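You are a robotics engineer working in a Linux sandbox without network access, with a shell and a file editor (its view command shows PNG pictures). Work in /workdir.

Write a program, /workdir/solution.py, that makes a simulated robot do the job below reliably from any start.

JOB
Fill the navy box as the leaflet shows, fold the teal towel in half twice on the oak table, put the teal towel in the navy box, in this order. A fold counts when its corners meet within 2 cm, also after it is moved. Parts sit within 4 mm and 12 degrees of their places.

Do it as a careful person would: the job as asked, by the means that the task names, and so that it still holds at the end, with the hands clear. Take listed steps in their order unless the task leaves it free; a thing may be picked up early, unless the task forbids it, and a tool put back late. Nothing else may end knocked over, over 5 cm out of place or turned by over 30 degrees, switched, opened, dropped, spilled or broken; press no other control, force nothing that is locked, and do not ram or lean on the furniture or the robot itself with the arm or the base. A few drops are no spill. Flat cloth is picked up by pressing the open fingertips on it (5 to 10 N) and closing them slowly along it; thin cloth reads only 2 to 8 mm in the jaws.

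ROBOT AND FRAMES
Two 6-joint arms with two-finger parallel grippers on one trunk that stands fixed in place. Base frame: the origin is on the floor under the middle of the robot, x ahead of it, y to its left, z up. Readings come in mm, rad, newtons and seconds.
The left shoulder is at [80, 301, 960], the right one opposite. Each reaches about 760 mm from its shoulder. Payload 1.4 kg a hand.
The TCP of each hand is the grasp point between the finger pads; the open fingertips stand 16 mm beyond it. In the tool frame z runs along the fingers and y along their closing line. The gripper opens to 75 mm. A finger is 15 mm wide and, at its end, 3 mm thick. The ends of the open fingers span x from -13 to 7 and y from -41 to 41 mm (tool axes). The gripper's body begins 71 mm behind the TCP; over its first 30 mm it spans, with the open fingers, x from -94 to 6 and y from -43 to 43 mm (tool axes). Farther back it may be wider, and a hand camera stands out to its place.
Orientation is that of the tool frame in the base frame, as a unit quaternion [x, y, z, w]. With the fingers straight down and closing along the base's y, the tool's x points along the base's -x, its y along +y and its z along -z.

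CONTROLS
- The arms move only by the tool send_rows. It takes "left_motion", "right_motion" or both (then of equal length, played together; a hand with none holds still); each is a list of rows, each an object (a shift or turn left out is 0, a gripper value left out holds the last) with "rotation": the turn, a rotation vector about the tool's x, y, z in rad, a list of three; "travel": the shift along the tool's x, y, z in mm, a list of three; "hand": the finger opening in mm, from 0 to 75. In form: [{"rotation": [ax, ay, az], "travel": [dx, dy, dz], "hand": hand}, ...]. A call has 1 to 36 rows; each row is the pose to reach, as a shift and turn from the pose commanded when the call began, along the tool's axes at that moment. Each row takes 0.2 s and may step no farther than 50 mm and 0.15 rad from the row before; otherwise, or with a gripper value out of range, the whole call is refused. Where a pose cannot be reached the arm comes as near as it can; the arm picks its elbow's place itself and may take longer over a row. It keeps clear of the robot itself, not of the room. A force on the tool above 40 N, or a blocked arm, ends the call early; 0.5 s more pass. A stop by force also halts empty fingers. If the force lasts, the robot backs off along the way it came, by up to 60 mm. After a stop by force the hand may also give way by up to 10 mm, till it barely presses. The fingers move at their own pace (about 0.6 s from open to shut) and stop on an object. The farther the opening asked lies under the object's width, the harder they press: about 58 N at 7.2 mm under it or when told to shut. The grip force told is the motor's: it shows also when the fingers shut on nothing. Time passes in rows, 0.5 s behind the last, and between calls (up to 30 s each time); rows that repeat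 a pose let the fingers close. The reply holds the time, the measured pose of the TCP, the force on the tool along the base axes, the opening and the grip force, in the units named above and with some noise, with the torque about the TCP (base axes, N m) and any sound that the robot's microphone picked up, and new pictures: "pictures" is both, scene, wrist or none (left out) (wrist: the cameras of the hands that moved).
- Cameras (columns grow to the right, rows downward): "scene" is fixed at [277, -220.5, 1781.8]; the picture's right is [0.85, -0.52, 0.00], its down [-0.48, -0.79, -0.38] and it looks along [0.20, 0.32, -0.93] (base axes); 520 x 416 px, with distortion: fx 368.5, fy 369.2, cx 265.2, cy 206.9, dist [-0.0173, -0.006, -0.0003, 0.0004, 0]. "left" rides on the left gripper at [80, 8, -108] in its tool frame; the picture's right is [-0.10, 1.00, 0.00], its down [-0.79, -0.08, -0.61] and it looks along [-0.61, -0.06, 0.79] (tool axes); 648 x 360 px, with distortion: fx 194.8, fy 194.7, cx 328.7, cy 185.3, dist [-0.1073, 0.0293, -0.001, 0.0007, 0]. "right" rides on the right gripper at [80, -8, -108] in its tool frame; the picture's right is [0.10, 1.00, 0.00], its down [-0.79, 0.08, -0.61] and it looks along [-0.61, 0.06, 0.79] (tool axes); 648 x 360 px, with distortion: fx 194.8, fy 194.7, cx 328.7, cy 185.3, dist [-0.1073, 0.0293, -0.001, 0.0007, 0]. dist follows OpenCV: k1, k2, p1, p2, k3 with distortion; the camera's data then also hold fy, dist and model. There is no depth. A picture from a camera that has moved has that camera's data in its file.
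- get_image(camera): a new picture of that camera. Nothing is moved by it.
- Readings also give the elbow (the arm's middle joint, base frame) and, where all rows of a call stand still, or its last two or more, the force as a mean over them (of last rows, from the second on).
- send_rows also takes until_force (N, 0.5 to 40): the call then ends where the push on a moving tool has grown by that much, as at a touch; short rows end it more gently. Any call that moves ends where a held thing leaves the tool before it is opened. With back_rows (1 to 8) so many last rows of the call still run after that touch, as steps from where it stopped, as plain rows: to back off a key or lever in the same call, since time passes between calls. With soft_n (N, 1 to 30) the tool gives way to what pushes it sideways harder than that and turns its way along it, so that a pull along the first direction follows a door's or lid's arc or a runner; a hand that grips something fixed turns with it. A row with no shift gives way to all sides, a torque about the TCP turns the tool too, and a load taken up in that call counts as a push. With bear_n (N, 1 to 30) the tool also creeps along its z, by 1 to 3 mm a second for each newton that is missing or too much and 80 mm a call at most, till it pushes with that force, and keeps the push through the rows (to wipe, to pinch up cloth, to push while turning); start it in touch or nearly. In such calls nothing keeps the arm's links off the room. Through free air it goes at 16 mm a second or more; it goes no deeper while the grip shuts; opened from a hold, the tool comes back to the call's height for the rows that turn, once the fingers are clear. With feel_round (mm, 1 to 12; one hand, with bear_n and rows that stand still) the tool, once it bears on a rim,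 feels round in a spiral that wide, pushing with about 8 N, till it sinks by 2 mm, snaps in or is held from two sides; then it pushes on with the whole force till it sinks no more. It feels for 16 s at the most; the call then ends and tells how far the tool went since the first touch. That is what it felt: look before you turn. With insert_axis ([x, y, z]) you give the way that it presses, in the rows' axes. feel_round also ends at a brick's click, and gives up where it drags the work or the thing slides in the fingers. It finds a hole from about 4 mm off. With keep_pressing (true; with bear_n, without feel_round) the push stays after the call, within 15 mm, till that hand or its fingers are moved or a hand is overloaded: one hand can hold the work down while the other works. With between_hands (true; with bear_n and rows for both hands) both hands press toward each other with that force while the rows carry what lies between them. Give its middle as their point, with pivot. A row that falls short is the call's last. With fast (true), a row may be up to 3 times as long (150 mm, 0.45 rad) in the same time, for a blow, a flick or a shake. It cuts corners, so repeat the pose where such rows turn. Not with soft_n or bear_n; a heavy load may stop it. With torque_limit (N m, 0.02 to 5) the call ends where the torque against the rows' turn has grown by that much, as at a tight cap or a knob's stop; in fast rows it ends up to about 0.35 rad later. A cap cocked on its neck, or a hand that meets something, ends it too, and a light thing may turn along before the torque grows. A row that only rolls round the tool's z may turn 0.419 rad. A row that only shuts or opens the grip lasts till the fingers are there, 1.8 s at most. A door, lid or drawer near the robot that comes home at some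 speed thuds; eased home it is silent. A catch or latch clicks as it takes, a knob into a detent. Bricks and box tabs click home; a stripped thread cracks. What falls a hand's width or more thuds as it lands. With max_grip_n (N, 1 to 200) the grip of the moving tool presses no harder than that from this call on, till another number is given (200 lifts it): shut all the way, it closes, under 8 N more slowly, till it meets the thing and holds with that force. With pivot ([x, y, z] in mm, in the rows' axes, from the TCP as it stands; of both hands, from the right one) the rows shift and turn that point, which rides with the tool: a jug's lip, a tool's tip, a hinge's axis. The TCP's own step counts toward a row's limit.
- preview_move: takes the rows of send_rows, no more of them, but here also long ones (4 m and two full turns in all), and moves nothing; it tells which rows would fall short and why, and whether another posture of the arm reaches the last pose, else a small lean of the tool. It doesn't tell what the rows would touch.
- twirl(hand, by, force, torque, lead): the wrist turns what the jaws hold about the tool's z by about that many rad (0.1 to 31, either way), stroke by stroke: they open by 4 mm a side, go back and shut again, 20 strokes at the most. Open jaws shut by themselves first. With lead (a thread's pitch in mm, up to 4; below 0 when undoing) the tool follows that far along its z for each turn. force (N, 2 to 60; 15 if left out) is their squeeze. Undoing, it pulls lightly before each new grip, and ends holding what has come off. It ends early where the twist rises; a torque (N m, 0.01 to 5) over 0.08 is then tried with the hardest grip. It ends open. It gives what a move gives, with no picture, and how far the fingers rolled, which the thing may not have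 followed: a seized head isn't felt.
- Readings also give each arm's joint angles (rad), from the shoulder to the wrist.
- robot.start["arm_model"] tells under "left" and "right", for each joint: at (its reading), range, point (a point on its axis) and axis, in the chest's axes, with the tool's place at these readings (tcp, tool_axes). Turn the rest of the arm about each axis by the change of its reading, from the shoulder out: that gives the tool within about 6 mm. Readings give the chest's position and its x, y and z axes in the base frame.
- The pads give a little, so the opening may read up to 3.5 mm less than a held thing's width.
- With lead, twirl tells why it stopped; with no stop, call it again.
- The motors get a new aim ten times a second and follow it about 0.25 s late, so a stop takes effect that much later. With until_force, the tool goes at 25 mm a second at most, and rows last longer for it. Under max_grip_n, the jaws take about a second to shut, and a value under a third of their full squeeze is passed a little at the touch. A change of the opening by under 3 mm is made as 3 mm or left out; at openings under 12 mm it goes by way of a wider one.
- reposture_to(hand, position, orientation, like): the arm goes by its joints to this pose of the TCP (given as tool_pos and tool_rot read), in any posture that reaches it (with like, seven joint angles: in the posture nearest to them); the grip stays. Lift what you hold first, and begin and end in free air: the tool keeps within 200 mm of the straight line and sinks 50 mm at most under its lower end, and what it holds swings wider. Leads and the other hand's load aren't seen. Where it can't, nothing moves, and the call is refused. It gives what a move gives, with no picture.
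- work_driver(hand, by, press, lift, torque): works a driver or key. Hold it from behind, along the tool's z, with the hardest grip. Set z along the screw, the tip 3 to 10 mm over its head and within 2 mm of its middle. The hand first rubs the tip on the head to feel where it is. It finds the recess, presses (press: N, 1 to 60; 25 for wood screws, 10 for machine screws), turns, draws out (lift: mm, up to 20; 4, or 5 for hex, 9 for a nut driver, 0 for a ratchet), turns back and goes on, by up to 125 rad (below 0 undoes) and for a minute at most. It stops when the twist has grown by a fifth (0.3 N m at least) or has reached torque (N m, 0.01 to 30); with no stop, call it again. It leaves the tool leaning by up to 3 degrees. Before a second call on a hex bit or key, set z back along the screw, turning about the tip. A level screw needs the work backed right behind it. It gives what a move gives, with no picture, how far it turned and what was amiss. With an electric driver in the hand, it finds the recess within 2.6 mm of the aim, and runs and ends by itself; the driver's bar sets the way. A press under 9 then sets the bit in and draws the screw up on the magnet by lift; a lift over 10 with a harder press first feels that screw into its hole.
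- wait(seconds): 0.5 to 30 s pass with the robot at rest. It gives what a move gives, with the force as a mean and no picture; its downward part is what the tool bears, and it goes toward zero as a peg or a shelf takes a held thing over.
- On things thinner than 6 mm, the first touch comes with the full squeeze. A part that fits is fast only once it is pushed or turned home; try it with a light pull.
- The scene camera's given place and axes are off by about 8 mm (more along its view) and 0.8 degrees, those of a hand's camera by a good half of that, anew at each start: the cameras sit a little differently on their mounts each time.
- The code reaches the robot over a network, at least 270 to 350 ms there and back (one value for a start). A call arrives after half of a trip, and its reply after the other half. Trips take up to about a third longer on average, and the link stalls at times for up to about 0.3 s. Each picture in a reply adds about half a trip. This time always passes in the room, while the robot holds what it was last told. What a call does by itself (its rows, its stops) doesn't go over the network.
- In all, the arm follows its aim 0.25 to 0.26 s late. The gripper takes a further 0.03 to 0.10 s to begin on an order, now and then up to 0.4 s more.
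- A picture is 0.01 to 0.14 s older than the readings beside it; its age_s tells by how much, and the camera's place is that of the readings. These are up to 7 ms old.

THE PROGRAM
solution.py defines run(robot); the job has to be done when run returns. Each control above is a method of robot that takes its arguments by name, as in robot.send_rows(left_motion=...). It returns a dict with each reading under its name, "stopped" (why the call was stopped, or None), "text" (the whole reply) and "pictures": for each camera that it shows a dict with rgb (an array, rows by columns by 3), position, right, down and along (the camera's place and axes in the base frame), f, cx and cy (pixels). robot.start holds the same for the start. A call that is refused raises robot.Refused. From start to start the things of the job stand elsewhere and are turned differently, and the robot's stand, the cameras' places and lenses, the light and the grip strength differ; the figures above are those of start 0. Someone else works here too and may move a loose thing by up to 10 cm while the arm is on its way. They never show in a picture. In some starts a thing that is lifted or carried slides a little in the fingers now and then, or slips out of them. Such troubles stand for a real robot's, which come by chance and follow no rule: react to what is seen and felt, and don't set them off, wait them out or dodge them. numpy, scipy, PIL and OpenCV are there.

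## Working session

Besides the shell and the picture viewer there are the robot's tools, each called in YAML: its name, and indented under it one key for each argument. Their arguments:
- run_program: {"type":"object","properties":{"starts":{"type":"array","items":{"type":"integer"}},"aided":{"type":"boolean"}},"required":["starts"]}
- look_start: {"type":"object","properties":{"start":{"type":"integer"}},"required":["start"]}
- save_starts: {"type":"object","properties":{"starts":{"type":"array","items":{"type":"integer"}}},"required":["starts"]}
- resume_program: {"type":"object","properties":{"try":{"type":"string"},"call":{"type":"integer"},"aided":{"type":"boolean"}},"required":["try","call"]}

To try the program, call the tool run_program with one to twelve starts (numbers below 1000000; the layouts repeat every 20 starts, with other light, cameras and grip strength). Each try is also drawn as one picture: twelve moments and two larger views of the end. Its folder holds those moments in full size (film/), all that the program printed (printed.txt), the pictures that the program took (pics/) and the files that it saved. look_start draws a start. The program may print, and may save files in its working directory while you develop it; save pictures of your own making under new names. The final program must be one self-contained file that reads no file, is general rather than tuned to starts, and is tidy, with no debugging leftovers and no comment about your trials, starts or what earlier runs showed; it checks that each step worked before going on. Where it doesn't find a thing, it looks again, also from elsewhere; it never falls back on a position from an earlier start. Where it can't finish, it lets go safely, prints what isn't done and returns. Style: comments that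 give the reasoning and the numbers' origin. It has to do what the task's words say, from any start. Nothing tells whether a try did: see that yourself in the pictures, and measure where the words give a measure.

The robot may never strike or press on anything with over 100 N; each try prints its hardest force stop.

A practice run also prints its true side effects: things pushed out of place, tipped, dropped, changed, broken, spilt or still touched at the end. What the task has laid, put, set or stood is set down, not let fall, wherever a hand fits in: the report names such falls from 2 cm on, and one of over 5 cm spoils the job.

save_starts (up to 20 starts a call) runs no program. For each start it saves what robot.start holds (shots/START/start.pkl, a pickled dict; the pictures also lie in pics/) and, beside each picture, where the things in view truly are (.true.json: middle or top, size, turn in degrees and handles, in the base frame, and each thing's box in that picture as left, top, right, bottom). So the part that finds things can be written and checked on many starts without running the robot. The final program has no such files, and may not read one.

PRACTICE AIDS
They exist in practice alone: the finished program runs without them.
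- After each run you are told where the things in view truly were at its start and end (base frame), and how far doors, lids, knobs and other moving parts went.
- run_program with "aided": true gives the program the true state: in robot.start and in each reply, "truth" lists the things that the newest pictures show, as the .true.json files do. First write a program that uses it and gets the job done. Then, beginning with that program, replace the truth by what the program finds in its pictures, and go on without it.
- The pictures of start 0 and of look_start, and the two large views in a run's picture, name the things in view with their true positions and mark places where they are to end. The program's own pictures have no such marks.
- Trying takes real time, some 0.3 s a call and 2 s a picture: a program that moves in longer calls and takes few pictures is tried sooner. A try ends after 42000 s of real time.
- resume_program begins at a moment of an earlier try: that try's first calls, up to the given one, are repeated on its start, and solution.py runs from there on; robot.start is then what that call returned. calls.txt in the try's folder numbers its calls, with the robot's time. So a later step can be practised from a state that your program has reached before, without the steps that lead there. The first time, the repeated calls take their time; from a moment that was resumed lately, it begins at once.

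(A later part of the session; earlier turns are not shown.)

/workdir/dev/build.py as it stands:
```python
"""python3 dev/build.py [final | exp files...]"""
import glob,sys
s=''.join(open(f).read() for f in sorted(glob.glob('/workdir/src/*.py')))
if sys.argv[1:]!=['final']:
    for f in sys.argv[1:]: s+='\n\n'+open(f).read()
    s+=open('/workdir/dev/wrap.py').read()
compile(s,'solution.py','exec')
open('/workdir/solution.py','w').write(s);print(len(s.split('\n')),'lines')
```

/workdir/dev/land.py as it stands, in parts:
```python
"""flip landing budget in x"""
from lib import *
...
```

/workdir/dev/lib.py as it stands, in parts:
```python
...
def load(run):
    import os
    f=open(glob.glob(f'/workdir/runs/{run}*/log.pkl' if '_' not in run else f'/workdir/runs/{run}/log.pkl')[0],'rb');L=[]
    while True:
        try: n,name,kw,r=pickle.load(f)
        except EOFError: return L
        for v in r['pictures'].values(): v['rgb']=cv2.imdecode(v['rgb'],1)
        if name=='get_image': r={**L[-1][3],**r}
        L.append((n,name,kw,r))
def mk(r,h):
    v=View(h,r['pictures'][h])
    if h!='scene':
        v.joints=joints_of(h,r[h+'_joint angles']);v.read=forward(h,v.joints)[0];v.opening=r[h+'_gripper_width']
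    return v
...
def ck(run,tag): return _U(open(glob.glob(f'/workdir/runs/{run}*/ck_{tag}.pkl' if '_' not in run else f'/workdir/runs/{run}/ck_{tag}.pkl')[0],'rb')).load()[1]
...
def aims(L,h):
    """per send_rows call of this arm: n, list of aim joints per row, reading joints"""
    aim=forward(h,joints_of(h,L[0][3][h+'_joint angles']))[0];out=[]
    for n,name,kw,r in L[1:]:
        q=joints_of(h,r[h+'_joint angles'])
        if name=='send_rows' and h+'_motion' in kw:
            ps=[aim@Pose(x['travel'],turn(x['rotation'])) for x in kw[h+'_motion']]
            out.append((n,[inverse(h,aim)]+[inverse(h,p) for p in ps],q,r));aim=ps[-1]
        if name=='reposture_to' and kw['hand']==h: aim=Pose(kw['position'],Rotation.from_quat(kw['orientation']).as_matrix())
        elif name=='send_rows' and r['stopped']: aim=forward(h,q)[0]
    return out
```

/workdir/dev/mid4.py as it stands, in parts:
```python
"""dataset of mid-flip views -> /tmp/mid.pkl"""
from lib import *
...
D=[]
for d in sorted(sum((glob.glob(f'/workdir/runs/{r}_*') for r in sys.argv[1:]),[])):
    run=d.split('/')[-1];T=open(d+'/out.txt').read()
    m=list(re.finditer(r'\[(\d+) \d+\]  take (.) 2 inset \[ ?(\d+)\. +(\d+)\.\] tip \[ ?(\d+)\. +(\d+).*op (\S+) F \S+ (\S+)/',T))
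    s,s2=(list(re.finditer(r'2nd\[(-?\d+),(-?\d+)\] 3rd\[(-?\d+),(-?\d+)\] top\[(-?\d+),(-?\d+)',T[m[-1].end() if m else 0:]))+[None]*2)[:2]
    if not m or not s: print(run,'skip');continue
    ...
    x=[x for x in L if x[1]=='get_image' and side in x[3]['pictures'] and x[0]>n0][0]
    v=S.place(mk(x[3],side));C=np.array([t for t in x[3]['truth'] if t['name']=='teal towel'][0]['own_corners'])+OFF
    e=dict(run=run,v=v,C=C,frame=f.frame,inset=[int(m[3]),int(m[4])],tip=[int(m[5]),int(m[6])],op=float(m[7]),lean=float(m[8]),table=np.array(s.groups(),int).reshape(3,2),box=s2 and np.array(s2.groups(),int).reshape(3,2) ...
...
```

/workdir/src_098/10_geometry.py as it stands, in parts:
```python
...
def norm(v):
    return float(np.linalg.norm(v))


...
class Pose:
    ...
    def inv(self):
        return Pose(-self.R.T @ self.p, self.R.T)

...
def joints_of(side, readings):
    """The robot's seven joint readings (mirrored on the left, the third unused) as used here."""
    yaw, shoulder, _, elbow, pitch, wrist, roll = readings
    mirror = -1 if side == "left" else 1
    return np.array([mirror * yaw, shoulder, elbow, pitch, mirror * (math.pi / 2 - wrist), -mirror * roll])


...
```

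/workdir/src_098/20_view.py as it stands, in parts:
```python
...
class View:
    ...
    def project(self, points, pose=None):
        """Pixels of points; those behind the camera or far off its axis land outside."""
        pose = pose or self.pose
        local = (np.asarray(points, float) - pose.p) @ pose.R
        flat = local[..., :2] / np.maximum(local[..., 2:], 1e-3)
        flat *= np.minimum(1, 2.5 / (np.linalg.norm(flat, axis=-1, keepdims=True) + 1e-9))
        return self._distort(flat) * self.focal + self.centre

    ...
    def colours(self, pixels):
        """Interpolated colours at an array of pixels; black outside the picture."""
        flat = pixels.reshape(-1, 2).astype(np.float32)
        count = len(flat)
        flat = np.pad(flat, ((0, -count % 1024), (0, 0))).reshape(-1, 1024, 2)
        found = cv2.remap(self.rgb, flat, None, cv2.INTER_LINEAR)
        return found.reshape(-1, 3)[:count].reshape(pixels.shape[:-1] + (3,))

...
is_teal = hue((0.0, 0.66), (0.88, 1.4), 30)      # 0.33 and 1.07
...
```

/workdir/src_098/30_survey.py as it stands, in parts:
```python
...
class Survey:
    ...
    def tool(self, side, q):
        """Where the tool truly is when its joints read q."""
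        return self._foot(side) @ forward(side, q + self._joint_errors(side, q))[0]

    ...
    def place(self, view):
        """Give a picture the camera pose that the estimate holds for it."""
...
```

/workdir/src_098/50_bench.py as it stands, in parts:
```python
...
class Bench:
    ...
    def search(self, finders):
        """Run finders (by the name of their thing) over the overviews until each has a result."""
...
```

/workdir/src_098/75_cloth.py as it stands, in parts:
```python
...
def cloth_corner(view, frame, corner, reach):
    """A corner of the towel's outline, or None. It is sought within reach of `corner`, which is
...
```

run_program:
  starts: [341,342,343,344,352,354]
  aided: true

```text
start 341: the program ran to its end; ended at 283 s after 155 calls; force stops 0; side effects: none; picture: runs/102_start341/film.png
truly, at the start (base frame, mm): white gift ball middle [305.0, 432.0, 761.0], turned 110.0 degrees; yellow gift ball middle [629.0, 479.0, 761.0], turned 8.0 degrees; pink gift ball middle [480.0, 465.0, 773.0], turned -180.0 degrees; orange golf tee middle [369.0, 395.0, 781.0], turned -90.0 degrees; orange golf tee middle [404.0, 396.0, 781.0], turned -90.0 degrees; orange golf tee middle [440.0, 396.0, 781.0], turned -90.0 degrees; orange golf tee middle [476.0, 396.0, 781.0], turned -90.0 degrees; silver pitch repairer middle [524.0, 395.0, 782.0], turned -90.0 degrees; red ball marker middle [574.0, 395.0, 766.0], turned -90.0 degrees; teal towel middle [525.0, 139.0, 743.0], its own corners [[379.0, 335.0, 743.0], [383.0, -45.0, 743.0], [662.0, -53.0, 743.0], [658.0, 328.0, 745.0]], 100% lying open; oak table top [640.0, 100.0, 740.0], turned -90.0 degrees; navy box top [561.0, -235.0, 746.0], turned -90.0 degrees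; navy box middle [500.0, -235.0, 757.0], turned -90.0 degrees; wooden stock block middle [475.0, 432.0, 751.0], turned -90.0 degrees
truly, at the end (base frame, mm): white gift ball middle [305.0, 432.0, 761.0], turned 110.0 degrees; yellow gift ball middle [637.0, 481.0, 761.0], turned -34.0 degrees; pink gift ball middle [416.0, 526.0, 773.0], turned 152.0 degrees; orange golf tee middle [381.0, 458.0, 781.0], turned -89.0 degrees; orange golf tee middle [416.0, 458.0, 781.0], turned -106.0 degrees; orange golf tee middle [452.0, 457.0, 781.0], turned -118.0 degrees; orange golf tee middle [489.0, 456.0, 781.0], turned -90.0 degrees; silver pitch repairer middle [535.0, 453.0, 782.0], turned -91.0 degrees; red ball marker middle [590.0, 451.0, 766.0], turned -92.0 degrees; teal towel middle [423.0, 276.0, 752.0], its own corners [[360.0, 371.0, 746.0], [357.0, 367.0, 758.0], [360.0, 365.0, 763.0], [353.0, 359.0, 743.0]], 27% lying open; oak table top [640.0, 100.0, 740.0], turned -90.0 degrees; navy box top [561.0, -235.0, 746.0], turned -90.0 degrees; wooden stock block middle [490.0, 492.0, 751.0], turned -91.0 degrees; navy box middle [500.0, -235.0, 757.0], turned -90.0 degrees

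start 342: the program ran to its end; ended at 309 s after 167 calls; force stops 0; side effects: none; picture: runs/102_start342/film.png
truly, at the start (base frame, mm): white gift ball middle [267.0, 434.0, 761.0], turned -61.0 degrees; yellow gift ball middle [591.0, 507.0, 761.0], turned -176.0 degrees; pink gift ball middle [339.0, 548.0, 761.0], turned 150.0 degrees; orange golf tee middle [350.0, 321.0, 781.0], turned -92.0 degrees; orange golf tee middle [386.0, 322.0, 781.0], turned -92.0 degrees; orange golf tee middle [422.0, 320.0, 781.0], turned -92.0 degrees; orange golf tee middle [458.0, 319.0, 781.0], turned -92.0 degrees; silver pitch repairer middle [506.0, 317.0, 782.0], turned -92.0 degrees; red ball marker middle [556.0, 315.0, 766.0], turned -92.0 degrees; teal towel middle [381.0, 89.0, 743.0], its own corners [[245.0, 292.0, 743.0], [230.0, -88.0, 743.0], [508.0, -109.0, 743.0], [523.0, 271.0, 745.0]], 100% lying open; oak table top [540.0, 50.0, 740.0], turned -90.0 degrees; navy box top [461.0, -285.0, 746.0], turned -90.0 degrees; navy box middle [400.0, -285.0, 757.0], turned -90.0 degrees; wooden stock block middle [458.0, 356.0, 751.0], turned -92.0 degrees
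truly, at the end (base frame, mm): white gift ball middle [267.0, 434.0, 761.0], turned -61.0 degrees; yellow gift ball middle [549.0, 494.0, 773.0], turned -120.0 degrees; pink gift ball middle [389.0, 500.0, 773.0], turned 152.0 degrees; orange golf tee middle [356.0, 430.0, 781.0], turned -93.0 degrees; orange golf tee middle [392.0, 432.0, 781.0], turned -94.0 degrees; orange golf tee middle [428.0, 430.0, 781.0], turned -93.0 degrees; orange golf tee middle [464.0, 425.0, 781.0], turned -94.0 degrees; teal towel middle [361.0, 250.0, 752.0], its own corners [[295.0, 345.0, 744.0], [289.0, 334.0, 757.0], [288.0, 332.0, 763.0], [291.0, 332.0, 743.0]], 27% lying open; oak table top [540.0, 50.0, 740.0], turned -90.0 degrees; navy box top [461.0, -285.0, 746.0], turned -90.0 degrees; wooden stock block middle [463.0, 465.0, 751.0], turned -92.0 degrees; navy box middle [400.0, -285.0, 757.0], turned -90.0 degrees

start 343: the program ran to its end; ended at 283 s after 154 calls; force stops 0; side effects: none; picture: runs/102_start343/film.png
truly, at the start (base frame, mm): white gift ball middle [634.0, 341.0, 761.0], turned -126.0 degrees; yellow gift ball middle [635.0, 433.0, 761.0], turned 81.0 degrees; pink gift ball middle [538.0, 486.0, 761.0], turned 173.0 degrees; orange golf tee middle [349.0, 337.0, 781.0], turned -92.0 degrees; orange golf tee middle [384.0, 337.0, 781.0], turned -92.0 degrees; orange golf tee middle [420.0, 335.0, 781.0], turned -92.0 degrees; orange golf tee middle [456.0, 334.0, 781.0], turned -92.0 degrees; silver pitch repairer middle [504.0, 331.0, 782.0], turned -92.0 degrees; red ball marker middle [554.0, 329.0, 766.0], turned -92.0 degrees; teal towel middle [476.0, 81.0, 743.0], its own corners [[322.0, 271.0, 743.0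], [342.0, -109.0, 743.0], [620.0, -105.0, 743.0], [601.0, 275.0, 745.0]], 100% lying open; oak table top [640.0, 50.0, 740.0], turned -90.0 degrees; navy box top [561.0, -285.0, 746.0], turned -90.0 degrees; wooden stock block middle [457.0, 370.0, 751.0], turned -92.0 degrees; navy box middle [500.0, -285.0, 757.0], turned -90.0 degrees
truly, at the end (base frame, mm): white gift ball middle [634.0, 341.0, 761.0], turned -126.0 degrees; yellow gift ball middle [635.0, 433.0, 761.0], turned 81.0 degrees; pink gift ball middle [384.0, 524.0, 773.0], turned -162.0 degrees; orange golf tee middle [350.0, 457.0, 781.0], turned -91.0 degrees; orange golf tee middle [386.0, 456.0, 781.0], turned -92.0 degrees; orange golf tee middle [422.0, 454.0, 781.0], turned -92.0 degrees; orange golf tee middle [458.0, 453.0, 781.0], turned -92.0 degrees; silver pitch repairer middle [505.0, 449.0, 782.0], turned -93.0 degrees; red ball marker middle [555.0, 448.0, 766.0], turned -93.0 degrees; teal towel middle [413.0, 273.0, 752.0], its own corners [[350.0, 372.0, 745.0], [356.0, 366.0, 759.0], [357.0, 364.0, 764.0], [348.0, 360.0, 743.0]], 27% lying open; oak table top [640.0, 50.0, 740.0], turned -90.0 degrees; navy box top [561.0, -285.0, 746.0], turned -90.0 degrees; wooden stock block middle [458.0, 489.0, 751.0], turned -93.0 degrees; navy box middle [500.0, -285.0, 757.0], turned -90.0 degrees

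start 344: the program ran to its end; ended at 334 s after 182 calls; force stops 0; side effects: none; picture: runs/102_start344/film.png
truly, at the start (base frame, mm): white gift ball middle [363.0, 558.0, 761.0], turned 81.0 degrees; yellow gift ball middle [232.0, 397.0, 761.0], turned -93.0 degrees; pink gift ball middle [465.0, 548.0, 761.0], turned 68.0 degrees; orange golf tee middle [297.0, 391.0, 781.0], turned -98.0 degrees; orange golf tee middle [332.0, 387.0, 781.0], turned -98.0 degrees; orange golf tee middle [368.0, 383.0, 781.0], turned -98.0 degrees; orange golf tee middle [403.0, 378.0, 781.0], turned -98.0 degrees; silver pitch repairer middle [451.0, 370.0, 782.0], turned -98.0 degrees; red ball marker middle [500.0, 364.0, 766.0], turned -98.0 degrees; teal towel middle [363.0, 115.0, 743.0], its own corners [[207.0, 303.0, 743.0], [231.0, -76.0, 743.0], [510.0, -69.0, 743.0], [485.0, 311.0, 745.0]], 100% lying open; oak table top [540.0, 100.0, 740.0], turned -90.0 degrees; navy box top [461.0, -235.0, 746.0], turned -90.0 degrees; wooden stock block middle [407.0, 414.0, 751.0], turned -98.0 degrees; navy box middle [400.0, -235.0, 757.0], turned -90.0 degrees; leaflet middle [702.0, 101.0, 873.0], turned -86.0 degrees
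truly, at the end (base frame, mm): white gift ball middle [497.0, 491.0, 773.0], turned 72.0 degrees; yellow gift ball middle [232.0, 397.0, 761.0], turned -93.0 degrees; pink gift ball middle [338.0, 514.0, 773.0], turned 81.0 degrees; orange golf tee middle [298.0, 447.0, 781.0], turned -98.0 degrees; orange golf tee middle [333.0, 442.0, 781.0], turned -99.0 degrees; orange golf tee middle [367.0, 440.0, 781.0], turned -100.0 degrees; orange golf tee middle [405.0, 432.0, 781.0], turned -103.0 degrees; silver pitch repairer middle [453.0, 427.0, 782.0], turned -98.0 degrees; red ball marker middle [502.0, 418.0, 766.0], turned -99.0 degrees; teal towel middle [381.0, 255.0, 753.0], its own corners [[318.0, 349.0, 747.0], [328.0, 355.0, 758.0], [323.0, 349.0, 762.0], [314.0, 339.0, 743.0]], 28% lying open; oak table top [540.0, 100.0, 740.0], turned -90.0 degrees; navy box top [461.0, -235.0, 746.0], turned -90.0 degrees; wooden stock block middle [408.0, 471.0, 751.0], turned -98.0 degrees; navy box middle [400.0, -235.0, 757.0], turned -90.0 degrees; leaflet middle [702.0, 101.0, 873.0], turned -86.0 degrees

start 352: the program ran to its end; ended at 261 s after 140 calls; force stops 0; side effects: none; picture: runs/102_start352/film.png
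truly, at the start (base frame, mm): white gift ball middle [381.0, 582.0, 761.0], turned -11.0 degrees; yellow gift ball middle [665.0, 368.0, 761.0], turned -10.0 degrees; pink gift ball middle [597.0, 580.0, 761.0], turned -14.0 degrees; orange golf tee middle [309.0, 384.0, 781.0], turned -95.0 degrees; orange golf tee middle [345.0, 382.0, 781.0], turned -95.0 degrees; orange golf tee middle [381.0, 379.0, 781.0], turned -95.0 degrees; orange golf tee middle [416.0, 376.0, 781.0], turned -95.0 degrees; silver pitch repairer middle [464.0, 371.0, 782.0], turned -95.0 degrees; red ball marker middle [514.0, 367.0, 766.0], turned -95.0 degrees; teal towel middle [470.0, 98.0, 743.0], its own corners [[326.0, 296.0, 743.0], [327.0, -85.0, 743.0], [605.0, -95.0, 743.0], [604.0, 286.0, 745.0]], 100% lying open; oak table top [590.0, 100.0, 740.0], turned -90.0 degrees; navy box top [511.0, -235.0, 746.0], turned -90.0 degrees; wooden stock block middle [418.0, 413.0, 751.0], turned -95.0 degrees; navy box middle [450.0, -235.0, 757.0], turned -90.0 degrees
truly, at the end (base frame, mm): white gift ball middle [381.0, 582.0, 761.0], turned -11.0 degrees; yellow gift ball middle [665.0, 368.0, 761.0], turned -10.0 degrees; pink gift ball middle [597.0, 580.0, 761.0], turned -14.0 degrees; orange golf tee middle [310.0, 441.0, 781.0], turned -97.0 degrees; orange golf tee middle [344.0, 438.0, 781.0], turned -96.0 degrees; orange golf tee middle [380.0, 435.0, 781.0], turned -95.0 degrees; orange golf tee middle [416.0, 432.0, 781.0], turned -95.0 degrees; silver pitch repairer middle [463.0, 430.0, 782.0], turned -95.0 degrees; red ball marker middle [515.0, 427.0, 766.0], turned -95.0 degrees; teal towel middle [374.0, 248.0, 752.0], its own corners [[309.0, 344.0, 748.0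], [310.0, 338.0, 758.0], [312.0, 337.0, 763.0], [305.0, 331.0, 743.0]], 28% lying open; oak table top [590.0, 100.0, 740.0], turned -90.0 degrees; navy box top [511.0, -235.0, 746.0], turned -90.0 degrees; wooden stock block middle [419.0, 471.0, 751.0], turned -95.0 degrees; navy box middle [450.0, -235.0, 757.0], turned -90.0 degrees

start 354: the program ran to its end; ended at 286 s after 155 calls; force stops 0; side effects: none; picture: runs/102_start354/film.png
truly, at the start (base frame, mm): white gift ball middle [671.0, 379.0, 761.0], turned -27.0 degrees; yellow gift ball middle [424.0, 549.0, 761.0], turned -74.0 degrees; pink gift ball middle [598.0, 331.0, 761.0], turned 121.0 degrees; orange golf tee middle [319.0, 345.0, 781.0], turned -90.0 degrees; orange golf tee middle [354.0, 346.0, 781.0], turned -90.0 degrees; orange golf tee middle [390.0, 346.0, 781.0], turned -90.0 degrees; orange golf tee middle [426.0, 346.0, 781.0], turned -90.0 degrees; silver pitch repairer middle [474.0, 345.0, 782.0], turned -90.0 degrees; red ball marker middle [524.0, 345.0, 766.0], turned -90.0 degrees; teal towel middle [508.0, 72.0, 743.0], its own corners [[360.0, 267.0, 743.0], [369.0, -114.0, 743.0], [647.0, -118.0, 743.0], [638.0, 263.0, 745.0]], 100% lying open; oak table top [590.0, 50.0, 740.0], turned -90.0 degrees; navy box top [511.0, -285.0, 746.0], turned -90.0 degrees; wooden stock block middle [425.0, 382.0, 751.0], turned -90.0 degrees; navy box middle [450.0, -285.0, 757.0], turned -90.0 degrees
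truly, at the end (base frame, mm): white gift ball middle [671.0, 379.0, 761.0], turned -27.0 degrees; yellow gift ball middle [351.0, 494.0, 773.0], turned -58.0 degrees; pink gift ball middle [598.0, 331.0, 761.0], turned 121.0 degrees; orange golf tee middle [320.0, 426.0, 781.0], turned -91.0 degrees; orange golf tee middle [354.0, 426.0, 781.0], turned -90.0 degrees; orange golf tee middle [390.0, 426.0, 781.0], turned -90.0 degrees; orange golf tee middle [426.0, 426.0, 781.0], turned -89.0 degrees; silver pitch repairer middle [473.0, 424.0, 782.0], turned -91.0 degrees; red ball marker middle [525.0, 425.0, 766.0], turned -91.0 degrees; teal towel middle [375.0, 242.0, 753.0], its own corners [[308.0, 333.0, 747.0], [310.0, 332.0, 757.0], [309.0, 327.0, 763.0], [306.0, 322.0, 743.0]], 28% lying open; oak table top [590.0, 50.0, 740.0], turned -90.0 degrees; navy box top [511.0, -285.0, 746.0], turned -90.0 degrees; wooden stock block middle [426.0, 461.0, 751.0], turned -90.0 degrees; navy box middle [450.0, -285.0, 757.0], turned -90.0 degrees
```

```bash
cd /workdir && python3 dev/build.py final && for d in runs/102_*; do echo $d; grep -E "STAGE|PAT|LOST|Error|take . 2" $d/out.txt | sed 's/^\[[0-9 ]*\] //;s/2nd//;s/ 3rd//;s/ top//;s/ bay.*//'; done
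```

```text
2449 lines
runs/102_start341
STAGE 0 [148. 382.] L[ 8. 11.] R[-5. 14.] gap101
PAT [29. 31.] dz6 [-5. 14.  6.]
PAT [ 5. 33.] dz6 [-5. 14.  6.]
 take l 2 inset [41. 49.] tip [46. 39.] op 6.8 F 5.0 0.25/0.0
STAGE 1 [143. 182.] [7,11][5,6][9,4] z[3,18,23] ** 13
PAT [24. -9.] dz14 [7,12][5,8][9,5] z[3,16,21] ** 14
PAT [ 4. -6.] dz5 [7,12][4,8][7,6] z[3,15,20] ** 14
runs/102_start342
STAGE 0 [152. 387.] L[ 5. 13.] R[ 2. 16.] gap119
PAT [29. 16.] dz7 [ 2. 16.  6.]
PAT [ 8. 16.] dz5 [ 1. 16.  6.]
 take l 2 inset [43. 47.] tip [49. 43.] op 7.4 F 3.0 0.20/0.0
STAGE 1 [140. 184.] [5,13][0,2][0,0] z[1,15,23] ** 14
PAT [28. -7.] dz14 [5,13][0,2][0,0] z[1,15,20] ** 14
PAT [ 5. -7.] dz6 [4,13][-2,2][-3,0] z[1,14,20] ** 15
runs/102_start343
STAGE 0 [147. 382.] L[ 3. 11.] R[-2. 17.] gap150
PAT [28. 23.] dz6 [-2. 16.  6.]
PAT [ 7. 22.] dz6 [-3. 16.  6.]
 take l 2 inset [44. 50.] tip [49. 45.] op 7.2 F 3.0 0.20/0.0
STAGE 1 [143. 184.] [3,11][9,4][11,2] z[2,18,23] ** 12
PAT [27. -9.] dz15 [2,12][9,6][10,3] z[2,16,21] ** 12
PAT [ 7. -7.] dz7 [2,12][8,6][9,4] z[2,16,21] ** 12
runs/102_start344
STAGE 0 [148. 382.] L[ 4. 10.] R[ 3. 13.] gap86
PAT [30. 31.] dz7 [ 3. 14.  6.]
PAT [ 6. 33.] dz6 [ 3. 14.  6.]
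 take l 2 inset [46. 48.] tip [51. 37.] op 5.9 F 6.0 0.20/0.0
STAGE 1 [143. 186.] [4,10][14,17][10,9] z[4,17,22] ** 22
PAT [26. -8.] dz15 [4,10][14,17][10,9] z[4,16,20] ** 22
PAT [ 5. -6.] dz6 [4,10][14,16][9,10] z[4,15,19] ** 21
runs/102_start352
STAGE 0 [150. 384.] L[ 5. 13.] R[-2. 15.] gap70
PAT [28. 25.] dz7 [-2. 15.  6.]
PAT [ 8. 24.] dz5 [-2. 14.  6.]
 take l 2 inset [42. 48.] tip [45. 38.] op 7.2 F 7.0 0.20/0.0
STAGE 1 [142. 178.] [3,12][5,6][7,4] z[5,16,23] ** 12
PAT [25. -8.] dz14 [4,13][5,7][8,6] z[5,15,21] ** 14
PAT [ 4. -5.] dz5 [4,13][5,7][7,6] z[5,15,20] ** 14
runs/102_start354
STAGE 0 [148. 378.] L[ 3. 11.] R[-1. 13.] gap117
PAT [30. 15.] dz7 [-2. 13.  6.]
PAT [ 5. 16.] dz5 [-2. 13.  6.]
 take l 2 inset [44. 49.] tip [47. 38.] op 7.3 F 6.0 0.20/0.0
STAGE 1 [138. 178.] [2,10][5,9][5,3] z[3,16,24] ** 10
PAT [25. -8.] dz16 [2,10][4,9][4,3] z[4,15,20] ** 10
PAT [ 5. -7.] dz6 [2,11][4,10][3,5] z[4,14,20] ** 11
```

```bash
cd /workdir
python3 dev/mid4.py 085 087 088 089 090 091 100 101 102
cat > dev/gap.py <<'E'
from lib import *
D=pickle.load(open('/tmp/mid.pkl','rb'));R=[]
def spread(t): 
    P=np.vstack([t,[0,0]]);return max(norm(a-b) for a in P for b in P)
def standing(v):
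    """how far up the pads teal is seen between the fingers"""
    zs=np.arange(10,-40,-1.);P=np.array([[(6,y,z) for y in np.arange(-9,9.1,.5)] for z in zs])
    t=is_teal(v.colours(v.project(v.tool@P)));return t[8:].sum()*.5
for e in D:
    R.append((standing(e['v']),e['run'].replace('start',''),e['op'],e['v'].opening,e['lean'],e['table'][1,1],e['table'][2,1],spread(e['table']),-1 if e['box'] is None or e['run'][:3] in('101','102') else spread(e['box'])))
R.sort()
for r in R[:24]: print('%4.0f %s op %.1f %.1f lean %.2f 3rd %d top %d table %.0f box %.0f'%r)
rest=R[24:];print(len(rest),'others: area',rest[0][0],rest[-1][0],'table',np.percentile([r[7] for r in rest],[50,90,100]),'3rd',np.percentile([r[5] for r in rest],[0,50,100]),'top',np.percentile([r[6] for r in rest],[0,50,100]))
E
python3 dev/gap.py
```

```text
   8 088_160 op 5.7 5.3 lean 0.60 3rd 8 top 5 table 10 box 7
  11 088_97 op 7.4 6.7 lean 0.55 3rd 1 top 1 table 11 box 11
  16 087_157 op 7.1 6.1 lean 0.60 3rd 5 top 4 table 13 box 11
  40 085_41 op 6.5 6.1 lean 0.30 3rd 9 top 4 table 14 box 13
  41 087_197 op 7.0 6.5 lean 0.45 3rd -2 top -4 table 14 box 16
  58 100_341 op 6.6 3.5 lean 0.25 3rd -5 top -22 table 28 box 30
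  62 088_137 op 7.0 6.7 lean 0.55 3rd 3 top 0 table 10 box 17
  62 088_157 op 6.8 6.1 lean 0.55 3rd 9 top 3 table 18 box 12
  68 089_200 op 7.8 6.5 lean 0.45 3rd 7 top 5 table 16 box 9
  70 087_97 op 8.1 6.7 lean 0.65 3rd 6 top 2 table 10 box 19
  74 089_202 op 6.9 6.2 lean 0.20 3rd 2 top 2 table 13 box 17
  76 089_210 op 6.4 5.3 lean 0.35 3rd 10 top 6 table 12 box 9
  88 089_208 op 6.7 5.2 lean 0.20 3rd 9 top 7 table 14 box 13
  92 087_120 op 7.0 6.5 lean 0.45 3rd 3 top 0 table 14 box 15
  98 087_137 op 6.7 6.0 lean 0.40 3rd 4 top 0 table 13 box 11
 100 102_352 op 7.2 6.3 lean 0.20 3rd 6 top 4 table 12 box -1
 101 100_362 op 8.0 6.5 lean 0.20 3rd 3 top 2 table 12 box 12
 103 085_56 op 7.4 6.6 lean 0.20 3rd 7 top 3 table 12 box 10
 104 101_343 op 7.6 6.8 lean 0.20 3rd 2 top 2 table 11 box -1
 108 089_201 op 5.3 3.8 lean 0.25 3rd 6 top -10 table 27 box 17
 108 090_234 op 7.0 6.2 lean 0.25 3rd 6 top 2 table 10 box 8
 110 085_59 op 5.7 5.4 lean 0.20 3rd 12 top 5 table 16 box 12
 111 091_140 op 7.4 6.5 lean 0.65 3rd -3 top -8 table 20 box 23
 112 102_354 op 7.3 6.6 lean 0.20 3rd 9 top 3 table 10 box -1
60 others: area 116.0 295.0 table [13.23 17.52 23.71] 3rd [-3.   6.5 23. ] top [-16.   3.  11.]
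```

```bash
cd /workdir && cat > dev/opt.py <<'E'
from lib import *
D=[e for e in pickle.load(open('/tmp/mid.pkl','rb')) if e['run'][:3]!='091']
T=np.array([e['table'] for e in D],float);run=np.array([e['run'][:3] for e in D]);w=np.array([e['v'].opening for e in D]);op=np.array([e['op'] for e in D]);lean=np.array([e['lean'] for e in D])
for r in sorted(set(run)): print(r,T[run==r].mean(0).round(1).ravel(),T[run==r].std(0).round(1).ravel())
now=np.isin(run,['100','101','102'])
for g in(['085','087','088'],['089'],['090']):
    k=np.isin(run,g);T[k,:,0]+=T[now,:,0].mean(0)-T[k,:,0].mean(0)
S=np.array([e['box']-e['table'] for e in D if e['box'] is not None and e['run'][:3] in('085','089','090','100')],float)
print('shift',len(S),S.mean(0).round(1).ravel(),S.std(0).round(1).ravel())
ok=w>4.5
print('by opening')
for lo,hi in((4.5,5.7),(5.7,6.25),(6.25,6.55),(6.55,9)):
    k=(w>=lo)&(w<hi);print(lo,hi,k.sum(),T[k].mean(0).round(1).ravel(),T[k].std(0).round(1).ravel())
print('by lean')
for lo,hi in((0,.22),(.22,.42),(.42,1)):
    k=ok&(lean>=lo)&(lean<hi)&~np.isin(run,['085','087','089','090']);print(lo,hi,k.sum(),T[k].mean(0).round(1).ravel(),T[k].std(0).round(1).ravel())
rng=np.random.default_rng(0);N=30000;i=rng.integers(len(T),size=N);j=rng.integers(len(S),size=N);J=rng.normal(0,1.5,(N,1,2))*[[0],[1],[1]]
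def sp(t):
    P=np.concatenate([t,np.zeros((N,1,2))],1);return np.linalg.norm(P[:,:,None]-P[:,None],axis=-1).max((1,2))
def fail(dx,dy,ds=0,slip=0,thin=(0,0)):
    t=T[i]+J;t[:,1:]+=[dx,dy];t[:,0,1]+=ds;t[:,1,1]-=ds;t[~ok[i],1:,1]+=slip;t[(ok&(w<5.7))[i],1:]+=thin
    return ((sp(t)>20)|(sp(t+S[j])>20)).mean()*100
print('now',fail(0,0),'slip',[round(fail(0,0,0,s),1) for s in(8,12,16)])
for dx in(-3,-1.5,0,1.5): print(dx,[round(fail(dx,dy,0,12),1) for dy in(-3,-1.5,0,1.5,3)])
print('ds',[round(fail(0,0,d,12),1) for d in(-3,-1.5,0,1.5,3)])
for th in((0,-3),(0,-5),(-3,-5),(0,-7)): print(th,[round(fail(0,dy,0,12,th),1) for dy in(0,1.5,3)])
E
python3 dev/opt.py
```

```text
085 [-0.9  9.8  4.2  7.3  6.8  3.3] [2.6 1.6 3.6 3.6 2.  2.5]
087 [-0.6  9.8  2.2  5.9  7.4  2.6] [1.4 1.1 4.7 4.3 5.2 3. ]
088 [-0.5  9.5  1.2  5.1  5.4  1.9] [1.7 1.1 7.3 2.9 6.1 1.8]
089 [-0.8 10.1  3.2  6.6  8.6  2.1] [2.5 1.7 5.1 3.  5.  5.2]
090 [1.8 9.9 2.2 8.6 4.6 3.9] [2.7 2.4 6.4 4.6 6.3 2.7]
100 [ 2.4  9.1  3.4  3.1  3.2 -2.2] [1.7 2.4 3.1 4.  5.3 8.6]
101 [ 3.  10.8  5.2  6.7  5.   2.5] [2.6 2.  5.9 2.8 6.7 2.8]
102 [ 4.  11.2  6.3  7.3  7.   3.7] [1.6 1.1 4.3 4.8 3.7 2.7]
shift 44 [ -3.2  -1.5  -6.8  -1.  -10.   -1.9] [2.3 2.5 2.3 2.8 3.2 3.6]
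by opening
4.5 5.7 16 [ 3.4  9.9  7.2 11.4  6.7  6.1] [2.6 2.2 4.5 4.3 4.2 1.5]
5.7 6.25 13 [ 2.7 10.3  4.2  5.8  5.5  2.8] [2.3 1.2 5.4 2.4 4.8 1.4]
6.25 6.55 30 [3.  9.8 4.  5.1 4.3 1.6] [2.3 1.8 5.7 2.7 6.2 3.6]
6.55 9 15 [ 3.  10.1  3.9  5.3  3.5  1.8] [1.7 1.7 4.2 2.7 3.6 2. ]
by lean
0 0.22 13 [ 3.4 11.1  5.4  6.   5.8  3.1] [2.  1.1 3.9 4.  4.2 2.3]
0.22 0.42 4 [ 2.5 10.5  6.2  7.2  7.8  3. ] [2.7 2.2 4.2 2.9 5.2 3.7]
0.42 1 10 [3.  8.9 2.5 4.8 2.  0.4] [1.6 1.6 7.3 2.9 6.7 3.5]
now 13.673333333333334 slip [np.float64(13.0), np.float64(13.0), np.float64(13.0)]
-3 [np.float64(21.2), np.float64(18.1), np.float64(16.3), np.float64(15.4), np.float64(15.4)]
-1.5 [np.float64(18.4), np.float64(15.7), np.float64(14.2), np.float64(13.5), np.float64(13.8)]
0 [np.float64(16.8), np.float64(14.4), np.float64(13.0), np.float64(12.5), np.float64(12.9)]
1.5 [np.float64(15.9), np.float64(13.7), np.float64(12.5), np.float64(12.1), np.float64(12.7)]
ds [np.float64(13.9), np.float64(12.6), np.float64(13.0), np.float64(14.3), np.float64(17.1)]
(0, -3) [np.float64(11.9), np.float64(11.0), np.float64(10.9)]
(0, -5) [np.float64(11.7), np.float64(10.4), np.float64(10.2)]
(-3, -5) [np.float64(12.0), np.float64(10.3), np.float64(9.8)]
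(0, -7) [np.float64(12.5), np.float64(10.4), np.float64(9.7)]
```

```bash
cd /workdir
cat > dev/land2.py <<'E'
"""flip landing budget in x"""
from lib import *
R=[];names='lean s0err skid grip miderr land R L botmove yaw open res top'.split();runs=[]
for d in sorted(sum((glob.glob(f'/workdir/runs/{r}_*') for r in sys.argv[1:]),[])):
    run=d.split('/')[-1];T=open(d+'/out.txt').read()
    m=list(re.finditer(r'\[(\d+) \d+\]  take (.) 2 inset \[ ?(\d+)\. +(\d+)\.\] tip \[ ?(\d+)\. +(\d+).*op (\S+) F \S+ (\S+)/',T))
    if not m or m[-1][2]!='l': continue
    m=m[-1];n0=int(m[1]);ins=int(m[3]);tipx=int(m[5]);lean=float(m[8])
    top=int(re.search(r'top\[(-?\d+)',T[m.end():])[1])
    f=ck(run,'f1' if glob.glob(d+'/ck_f1*') else 't1');S=f.bench.rig.survey;OFF=f.bench.OFF;L=load(run)
    def at(x):
        v=S.place(mk(x[3],'left'));return v,np.array([t for t in x[3]['truth'] if t['name']=='teal towel'][0]['own_corners'])+OFF
    def tip(x): return S.tool('left',joints_of('left',x[3]['left_joint angles']))@[6,4,16]
    ims=[x for x in L if x[1]=='get_image' and 'left' in x[3]['pictures']];mv=[x for x in L if x[1]=='send_rows' and x[0]>=n0]
    v0,C0=at([x for x in ims if x[0]<n0][-1]);v,C=at([x for x in ims if x[0]>n0][0]);v2,C2=at([x for x in ims if x[0]>n0][1])
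    s0=cloth_corner(v0,f.frame,np.r_[f.size*[-.5,-.5],6],30);s=cloth_corner(v,f.frame,np.r_[-70,190,6.],30)
    if s is None or s0 is None: print(run,'none',s is None,lean,top);continue
    X=f.frame.R[:,0];k=next(k for k,x in enumerate(mv) if x[3]['left_gripper_width']>20)
    grip=(tip(mv[0])-C0[2])@X;land=(tip(mv[k-1])-C2[3])@X
    R.append([lean,(s0-C0[2])@X,tipx-ins,grip,(s-C[3])@X,land,(C0[1]-C0[2])@X,(C[0]-C[3])@X,(C2[3]-C[3])@X,(C0[3]-C0[2])@X,v.opening,top-(land-grip),top]);runs.append(run)
R=np.array(R);print(len(R));print(names);print(R.mean(0));print(R.std(0));print('corr top',np.corrcoef(R.T)[-1]);print('corr res',np.corrcoef(R.T)[-2]);pickle.dump((runs,names,R),open('/tmp/R.pkl','wb'))
for r,x in zip(runs,R):
    if r>'100': print(r.replace('start',''),' '.join(f'{a:5.1f}' for a in x))
E
python3 dev/land2.py 088 089 090 100 101 102
```

```text
51
['lean', 's0err', 'skid', 'grip', 'miderr', 'land', 'R', 'L', 'botmove', 'yaw', 'open', 'res', 'top']
[ 0.31 -1.5   3.69 45.75 -0.73 49.03 -3.38  1.48 -0.35 -2.45  6.15  2.34  5.63]
[0.15 3.71 1.43 3.83 2.66 3.95 3.2  2.71 0.55 4.59 0.67 4.43 5.91]
corr top [-0.07 -0.21 -0.36 -0.32  0.25  0.54 -0.26 -0.01 -0.31  0.05 -0.19  0.57  1.  ]
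corr res [-0.37  0.37 -0.08  0.27  0.11 -0.   -0.06  0.28 -0.14  0.04 -0.09  1.    0.57]
100_341   0.2   5.6   2.0  50.4  -1.9  45.7  -2.0   4.0   0.0 -10.0   3.5   4.7   0.0
100_342   0.2  -3.2   3.0  43.8  -1.3  48.0  -0.3   5.4  -1.0  -9.9   6.6  -4.2   0.0
100_344   0.2  -7.6   5.0  40.3  -4.5  44.7  -0.4  -0.2   0.0  -0.3   6.3   4.6   9.0
100_352   0.2  -2.6   2.0  42.4   2.4  50.8  -3.8   3.2  -0.0  -2.8   6.5   1.6  10.0
100_357   0.5  -0.7   4.0  45.6  -2.3  46.9   2.5   1.7   0.0  -3.0   6.3  -1.3   0.0
100_358   0.3  -1.4   5.0  48.9  -0.6  50.1  -2.7   0.2   0.0  -2.0   6.3  -2.1  -1.0
100_361   0.2  -6.7   3.0  40.8  -3.6  46.9  -3.0   2.0   0.0  -5.0   6.4   4.9  11.0
100_362   0.2   2.7   2.0  48.2   2.1  47.8   2.0   3.3   0.0   1.0   6.5  -2.6  -3.0
101_341   0.3  -0.3   4.0  48.1   1.3  54.1  -6.0   2.0  -2.0 -10.0   5.3   6.0  12.0
101_342   0.2  -2.1   4.0  45.2   0.5  49.0   5.1   4.8  -0.1   2.2   6.6   0.1   4.0
101_343   0.2  -0.1   3.0  47.8  -0.7  50.8  -0.8   0.2  -0.0   3.2   6.8   4.0   7.0
101_344   0.2  -3.8   3.0  43.5  -4.3  45.0   0.3   6.6   0.0   0.0   6.4   6.5   8.0
101_352   0.2   0.2   4.0  46.1   2.1  53.0  -3.6   3.3  -1.0  -8.5   6.1   1.1   8.0
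101_357   0.5  -0.7   8.0  51.2  -3.2  45.2  -2.2   1.8   0.0  -1.5   6.3  -3.1  -9.0
102_341   0.2   5.6   5.0  51.7   1.2  48.6  -5.0   7.0   0.0  -8.0   6.4  12.1   9.0
102_342   0.2  -0.7   6.0  48.6   0.5  46.5   1.6   5.5   0.0  -9.8   6.7   2.1   0.0
102_343   0.2  -2.4   5.0  45.4   1.0  52.5  -3.3   1.8  -1.0   1.5   6.4   3.9  11.0
102_344   0.2  -3.4   5.0  47.2  -3.3  49.7   3.0   4.0   0.0  11.0   5.5   7.5  10.0
102_352   0.2  -0.5   3.0  45.5   3.9  50.3  -1.8   4.2   0.0  -1.3   6.3   2.2   7.0
102_354   0.2  -6.5   3.0  40.4  -3.9  47.2  -1.5   2.4  -1.0  -0.4   6.6  -1.7   5.0
```

```bash
cd /workdir && python3 - <<'E'
import pickle,numpy as np
np.set_printoptions(precision=2,suppress=True)
runs,names,R=pickle.load(open('/tmp/R.pkl','rb'));d=dict(zip(names,R.T));g=np.array([r[:3] if r<'100' else '100' for r in runs])
d['told']=d['land']-d['miderr']-d['grip']+d['s0err'];d['sight']=d['miderr']-d['s0err'];d['thin']=(d['open']<5.7)*1.
d['dep']=d['grip']-d['s0err']-d['skid'];d['track']=d['land']-d['miderr']-d['dep']
for k in sorted(set(g)): print(k,(g==k).sum(),{n:(round(d[n][g==k].mean(),1).item(),round(d[n][g==k].std(),1).item()) for n in('told','track','skid','sight','res','top')})
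def fit(*ns,y='top'):
    A=np.c_[np.ones(len(R)),np.array([d[n] for n in ns]).T];c=np.linalg.lstsq(A,d[y],rcond=None)[0];r=d[y]-A@c;s=np.sqrt((r**2).sum()/(len(r)-len(c)))
    print(y,ns,c,'+-',s*np.sqrt(np.diag(np.linalg.inv(A.T@A)))[1:],'sd %.1f'%s)
fit('told');fit('told','lean');fit('told','lean','thin');fit('track','skid','lean','thin');fit('told','lean','sight');fit('told','lean','sight','R','L');fit('told','lean','thin','yaw');fit('R','L','yaw','lean',y='sight')
E
```

```text
088 8 {'told': (4.0, 1.6), 'track': (7.5, 1.3), 'skid': (3.5, 1.0), 'sight': (2.4, 4.0), 'res': (-1.0, 3.4), 'top': (5.4, 6.1)}
089 11 {'told': (2.5, 3.3), 'track': (6.3, 2.8), 'skid': (3.7, 1.6), 'sight': (2.0, 1.9), 'res': (3.7, 2.5), 'top': (8.3, 5.1)}
090 12 {'told': (2.6, 4.0), 'track': (5.9, 3.9), 'skid': (3.3, 1.4), 'sight': (-1.4, 3.1), 'res': (3.4, 5.7), 'top': (4.6, 6.3)}
100 20 {'told': (1.9, 2.2), 'track': (5.8, 1.8), 'skid': (4.0, 1.5), 'sight': (0.7, 3.0), 'res': (2.3, 4.1), 'top': (4.9, 5.6)}
top ('told',) [2.41 1.28] +- [0.22] sd 4.6
top ('told', 'lean') [  6.09   1.53 -14.03] +- [0.21 4.3 ] sd 4.2
top ('told', 'lean', 'thin') [  6.03   1.52 -13.96   0.35] +- [0.22 4.35 1.55] sd 4.3
top ('track', 'skid', 'lean', 'thin') [  5.49   1.57  -1.4  -14.56   0.28] +- [0.27 0.42 4.77 1.58] sd 4.3
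top ('told', 'lean', 'sight') [  5.91   1.38 -13.49   0.51] +- [0.2  3.98 0.17] sd 3.9
top ('told', 'lean', 'sight', 'R', 'L') [  3.62   1.37 -11.77   0.49  -0.37   0.38] +- [0.2  4.14 0.17 0.19 0.24] sd 3.8
top ('told', 'lean', 'thin', 'yaw') [  6.52   1.52 -14.73   0.49   0.11] +- [0.22 4.46 1.57 0.13] sd 4.3
sight ('R', 'L', 'yaw', 'lean') [ 0.45 -0.19 -0.13  0.   -0.43] +- [0.18 0.22 0.12 3.51] sd 3.4
```

```bash
cd /workdir && cat > dev/opt2.py <<'E'
from lib import *
runs,names,R=pickle.load(open('/tmp/R.pkl','rb'));d=dict(zip(names,R.T));d['told']=d['land']-d['miderr']-d['grip']+d['s0err']
A={e['run']:e for e in pickle.load(open('/tmp/mid.pkl','rb')) if e['run'][:3]!='091'}
def fit(lab,y,**c):
    M=np.c_[np.ones(len(y)),np.array(list(c.values())).T];k=np.linalg.lstsq(M,y,rcond=None)[0];r=y-M@k;s=np.sqrt((r**2).sum()/(len(r)-len(k)))
    print(lab,len(y),list(c),k,'+-',s*np.sqrt(np.diag(np.linalg.inv(M.T@M)))[1:],'sd %.1f from %.1f'%(s,np.std(y)))
E=[e for e in A.values() if e['v'].opening>4.5];col=lambda f,E=E:np.array([f(e) for e in E],float)
for k,n in((1,'3rd y'),(2,'top y')):
    fit(n,col(lambda e:e['table'][k,1]),thin=col(lambda e:e['v'].opening<5.7),lean=col(lambda e:e['lean']),skid=col(lambda e:e['tip'][1]-e['inset'][1]+10),bite=col(lambda e:e['inset'][1]-47))
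print(sorted((e['v'].opening,e['op'],int(e['table'][1,1])) for e in E if e['v'].opening<6.15))
B=[e for e in A.values() if e['box'] is not None and e['run'][:3] in('089','090','100') or e['run'][:3]=='085' and e['lean']<.5]
for k in range(3): fit('shift x',col(lambda e:(e['box']-e['table'])[k,0],B),lean=col(lambda e:e['lean']-.3,B),x=col(lambda e:e['table'][2,0]-5,B))
fit('3rd-top x',col(lambda e:e['table'][1,0]-e['table'][2,0]),lean=col(lambda e:e['lean']-.3),thin=col(lambda e:e['v'].opening<5.7),new=col(lambda e:e['run']>'090'))
E
python3 dev/opt2.py
```

```text
3rd y 74 ['thin', 'lean', 'skid', 'bite'] [ 6.3   6.37 -2.98 -0.2  -0.1 ] +- [0.95 2.68 0.19 0.34] sd 3.2 from 4.0
top y 74 ['thin', 'lean', 'skid', 'bite'] [ 3.49  4.09 -4.02 -0.01 -0.38] +- [0.81 2.28 0.16 0.29] sd 2.7 from 3.2
[(5.2, 6.7, 9), (5.3, 5.7, 8), (5.3, 5.8, 16), (5.3, 5.9, 10), (5.3, 6.4, 10), (5.4, 5.7, 12), (5.4, 5.8, 10), (5.4, 5.9, 9), (5.4, 6.0, 9), (5.4, 6.0, 11), (5.5, 5.5, 11), (5.5, 5.9, 17), (5.5, 6.1, 23), (5.5, 6.3, 4), (5.6, 5.8, 8), (5.6, 5.9, 15), (5.8, 6.1, 4), (5.9, 6.6, 8), (6.0, 6.7, 4), (6.1, 6.5, 9), (6.1, 6.6, 7), (6.1, 6.7, 7), (6.1, 6.8, 9), (6.1, 7.1, 5)]
shift x 42 ['lean', 'x'] [-3.01  3.77 -0.15] +- [3.55 0.06] sd 2.2 from 2.3
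shift x 42 ['lean', 'x'] [-6.57  0.71 -0.05] +- [3.74 0.07] sd 2.3 from 2.3
shift x 42 ['lean', 'x'] [-9.4   4.71 -0.07] +- [4.54 0.08] sd 2.8 from 2.8
3rd-top x 74 ['lean', 'thin', 'new'] [-4.72  1.13  0.84  3.56] +- [2.34 0.87 0.78] sd 3.0 from 3.4
```

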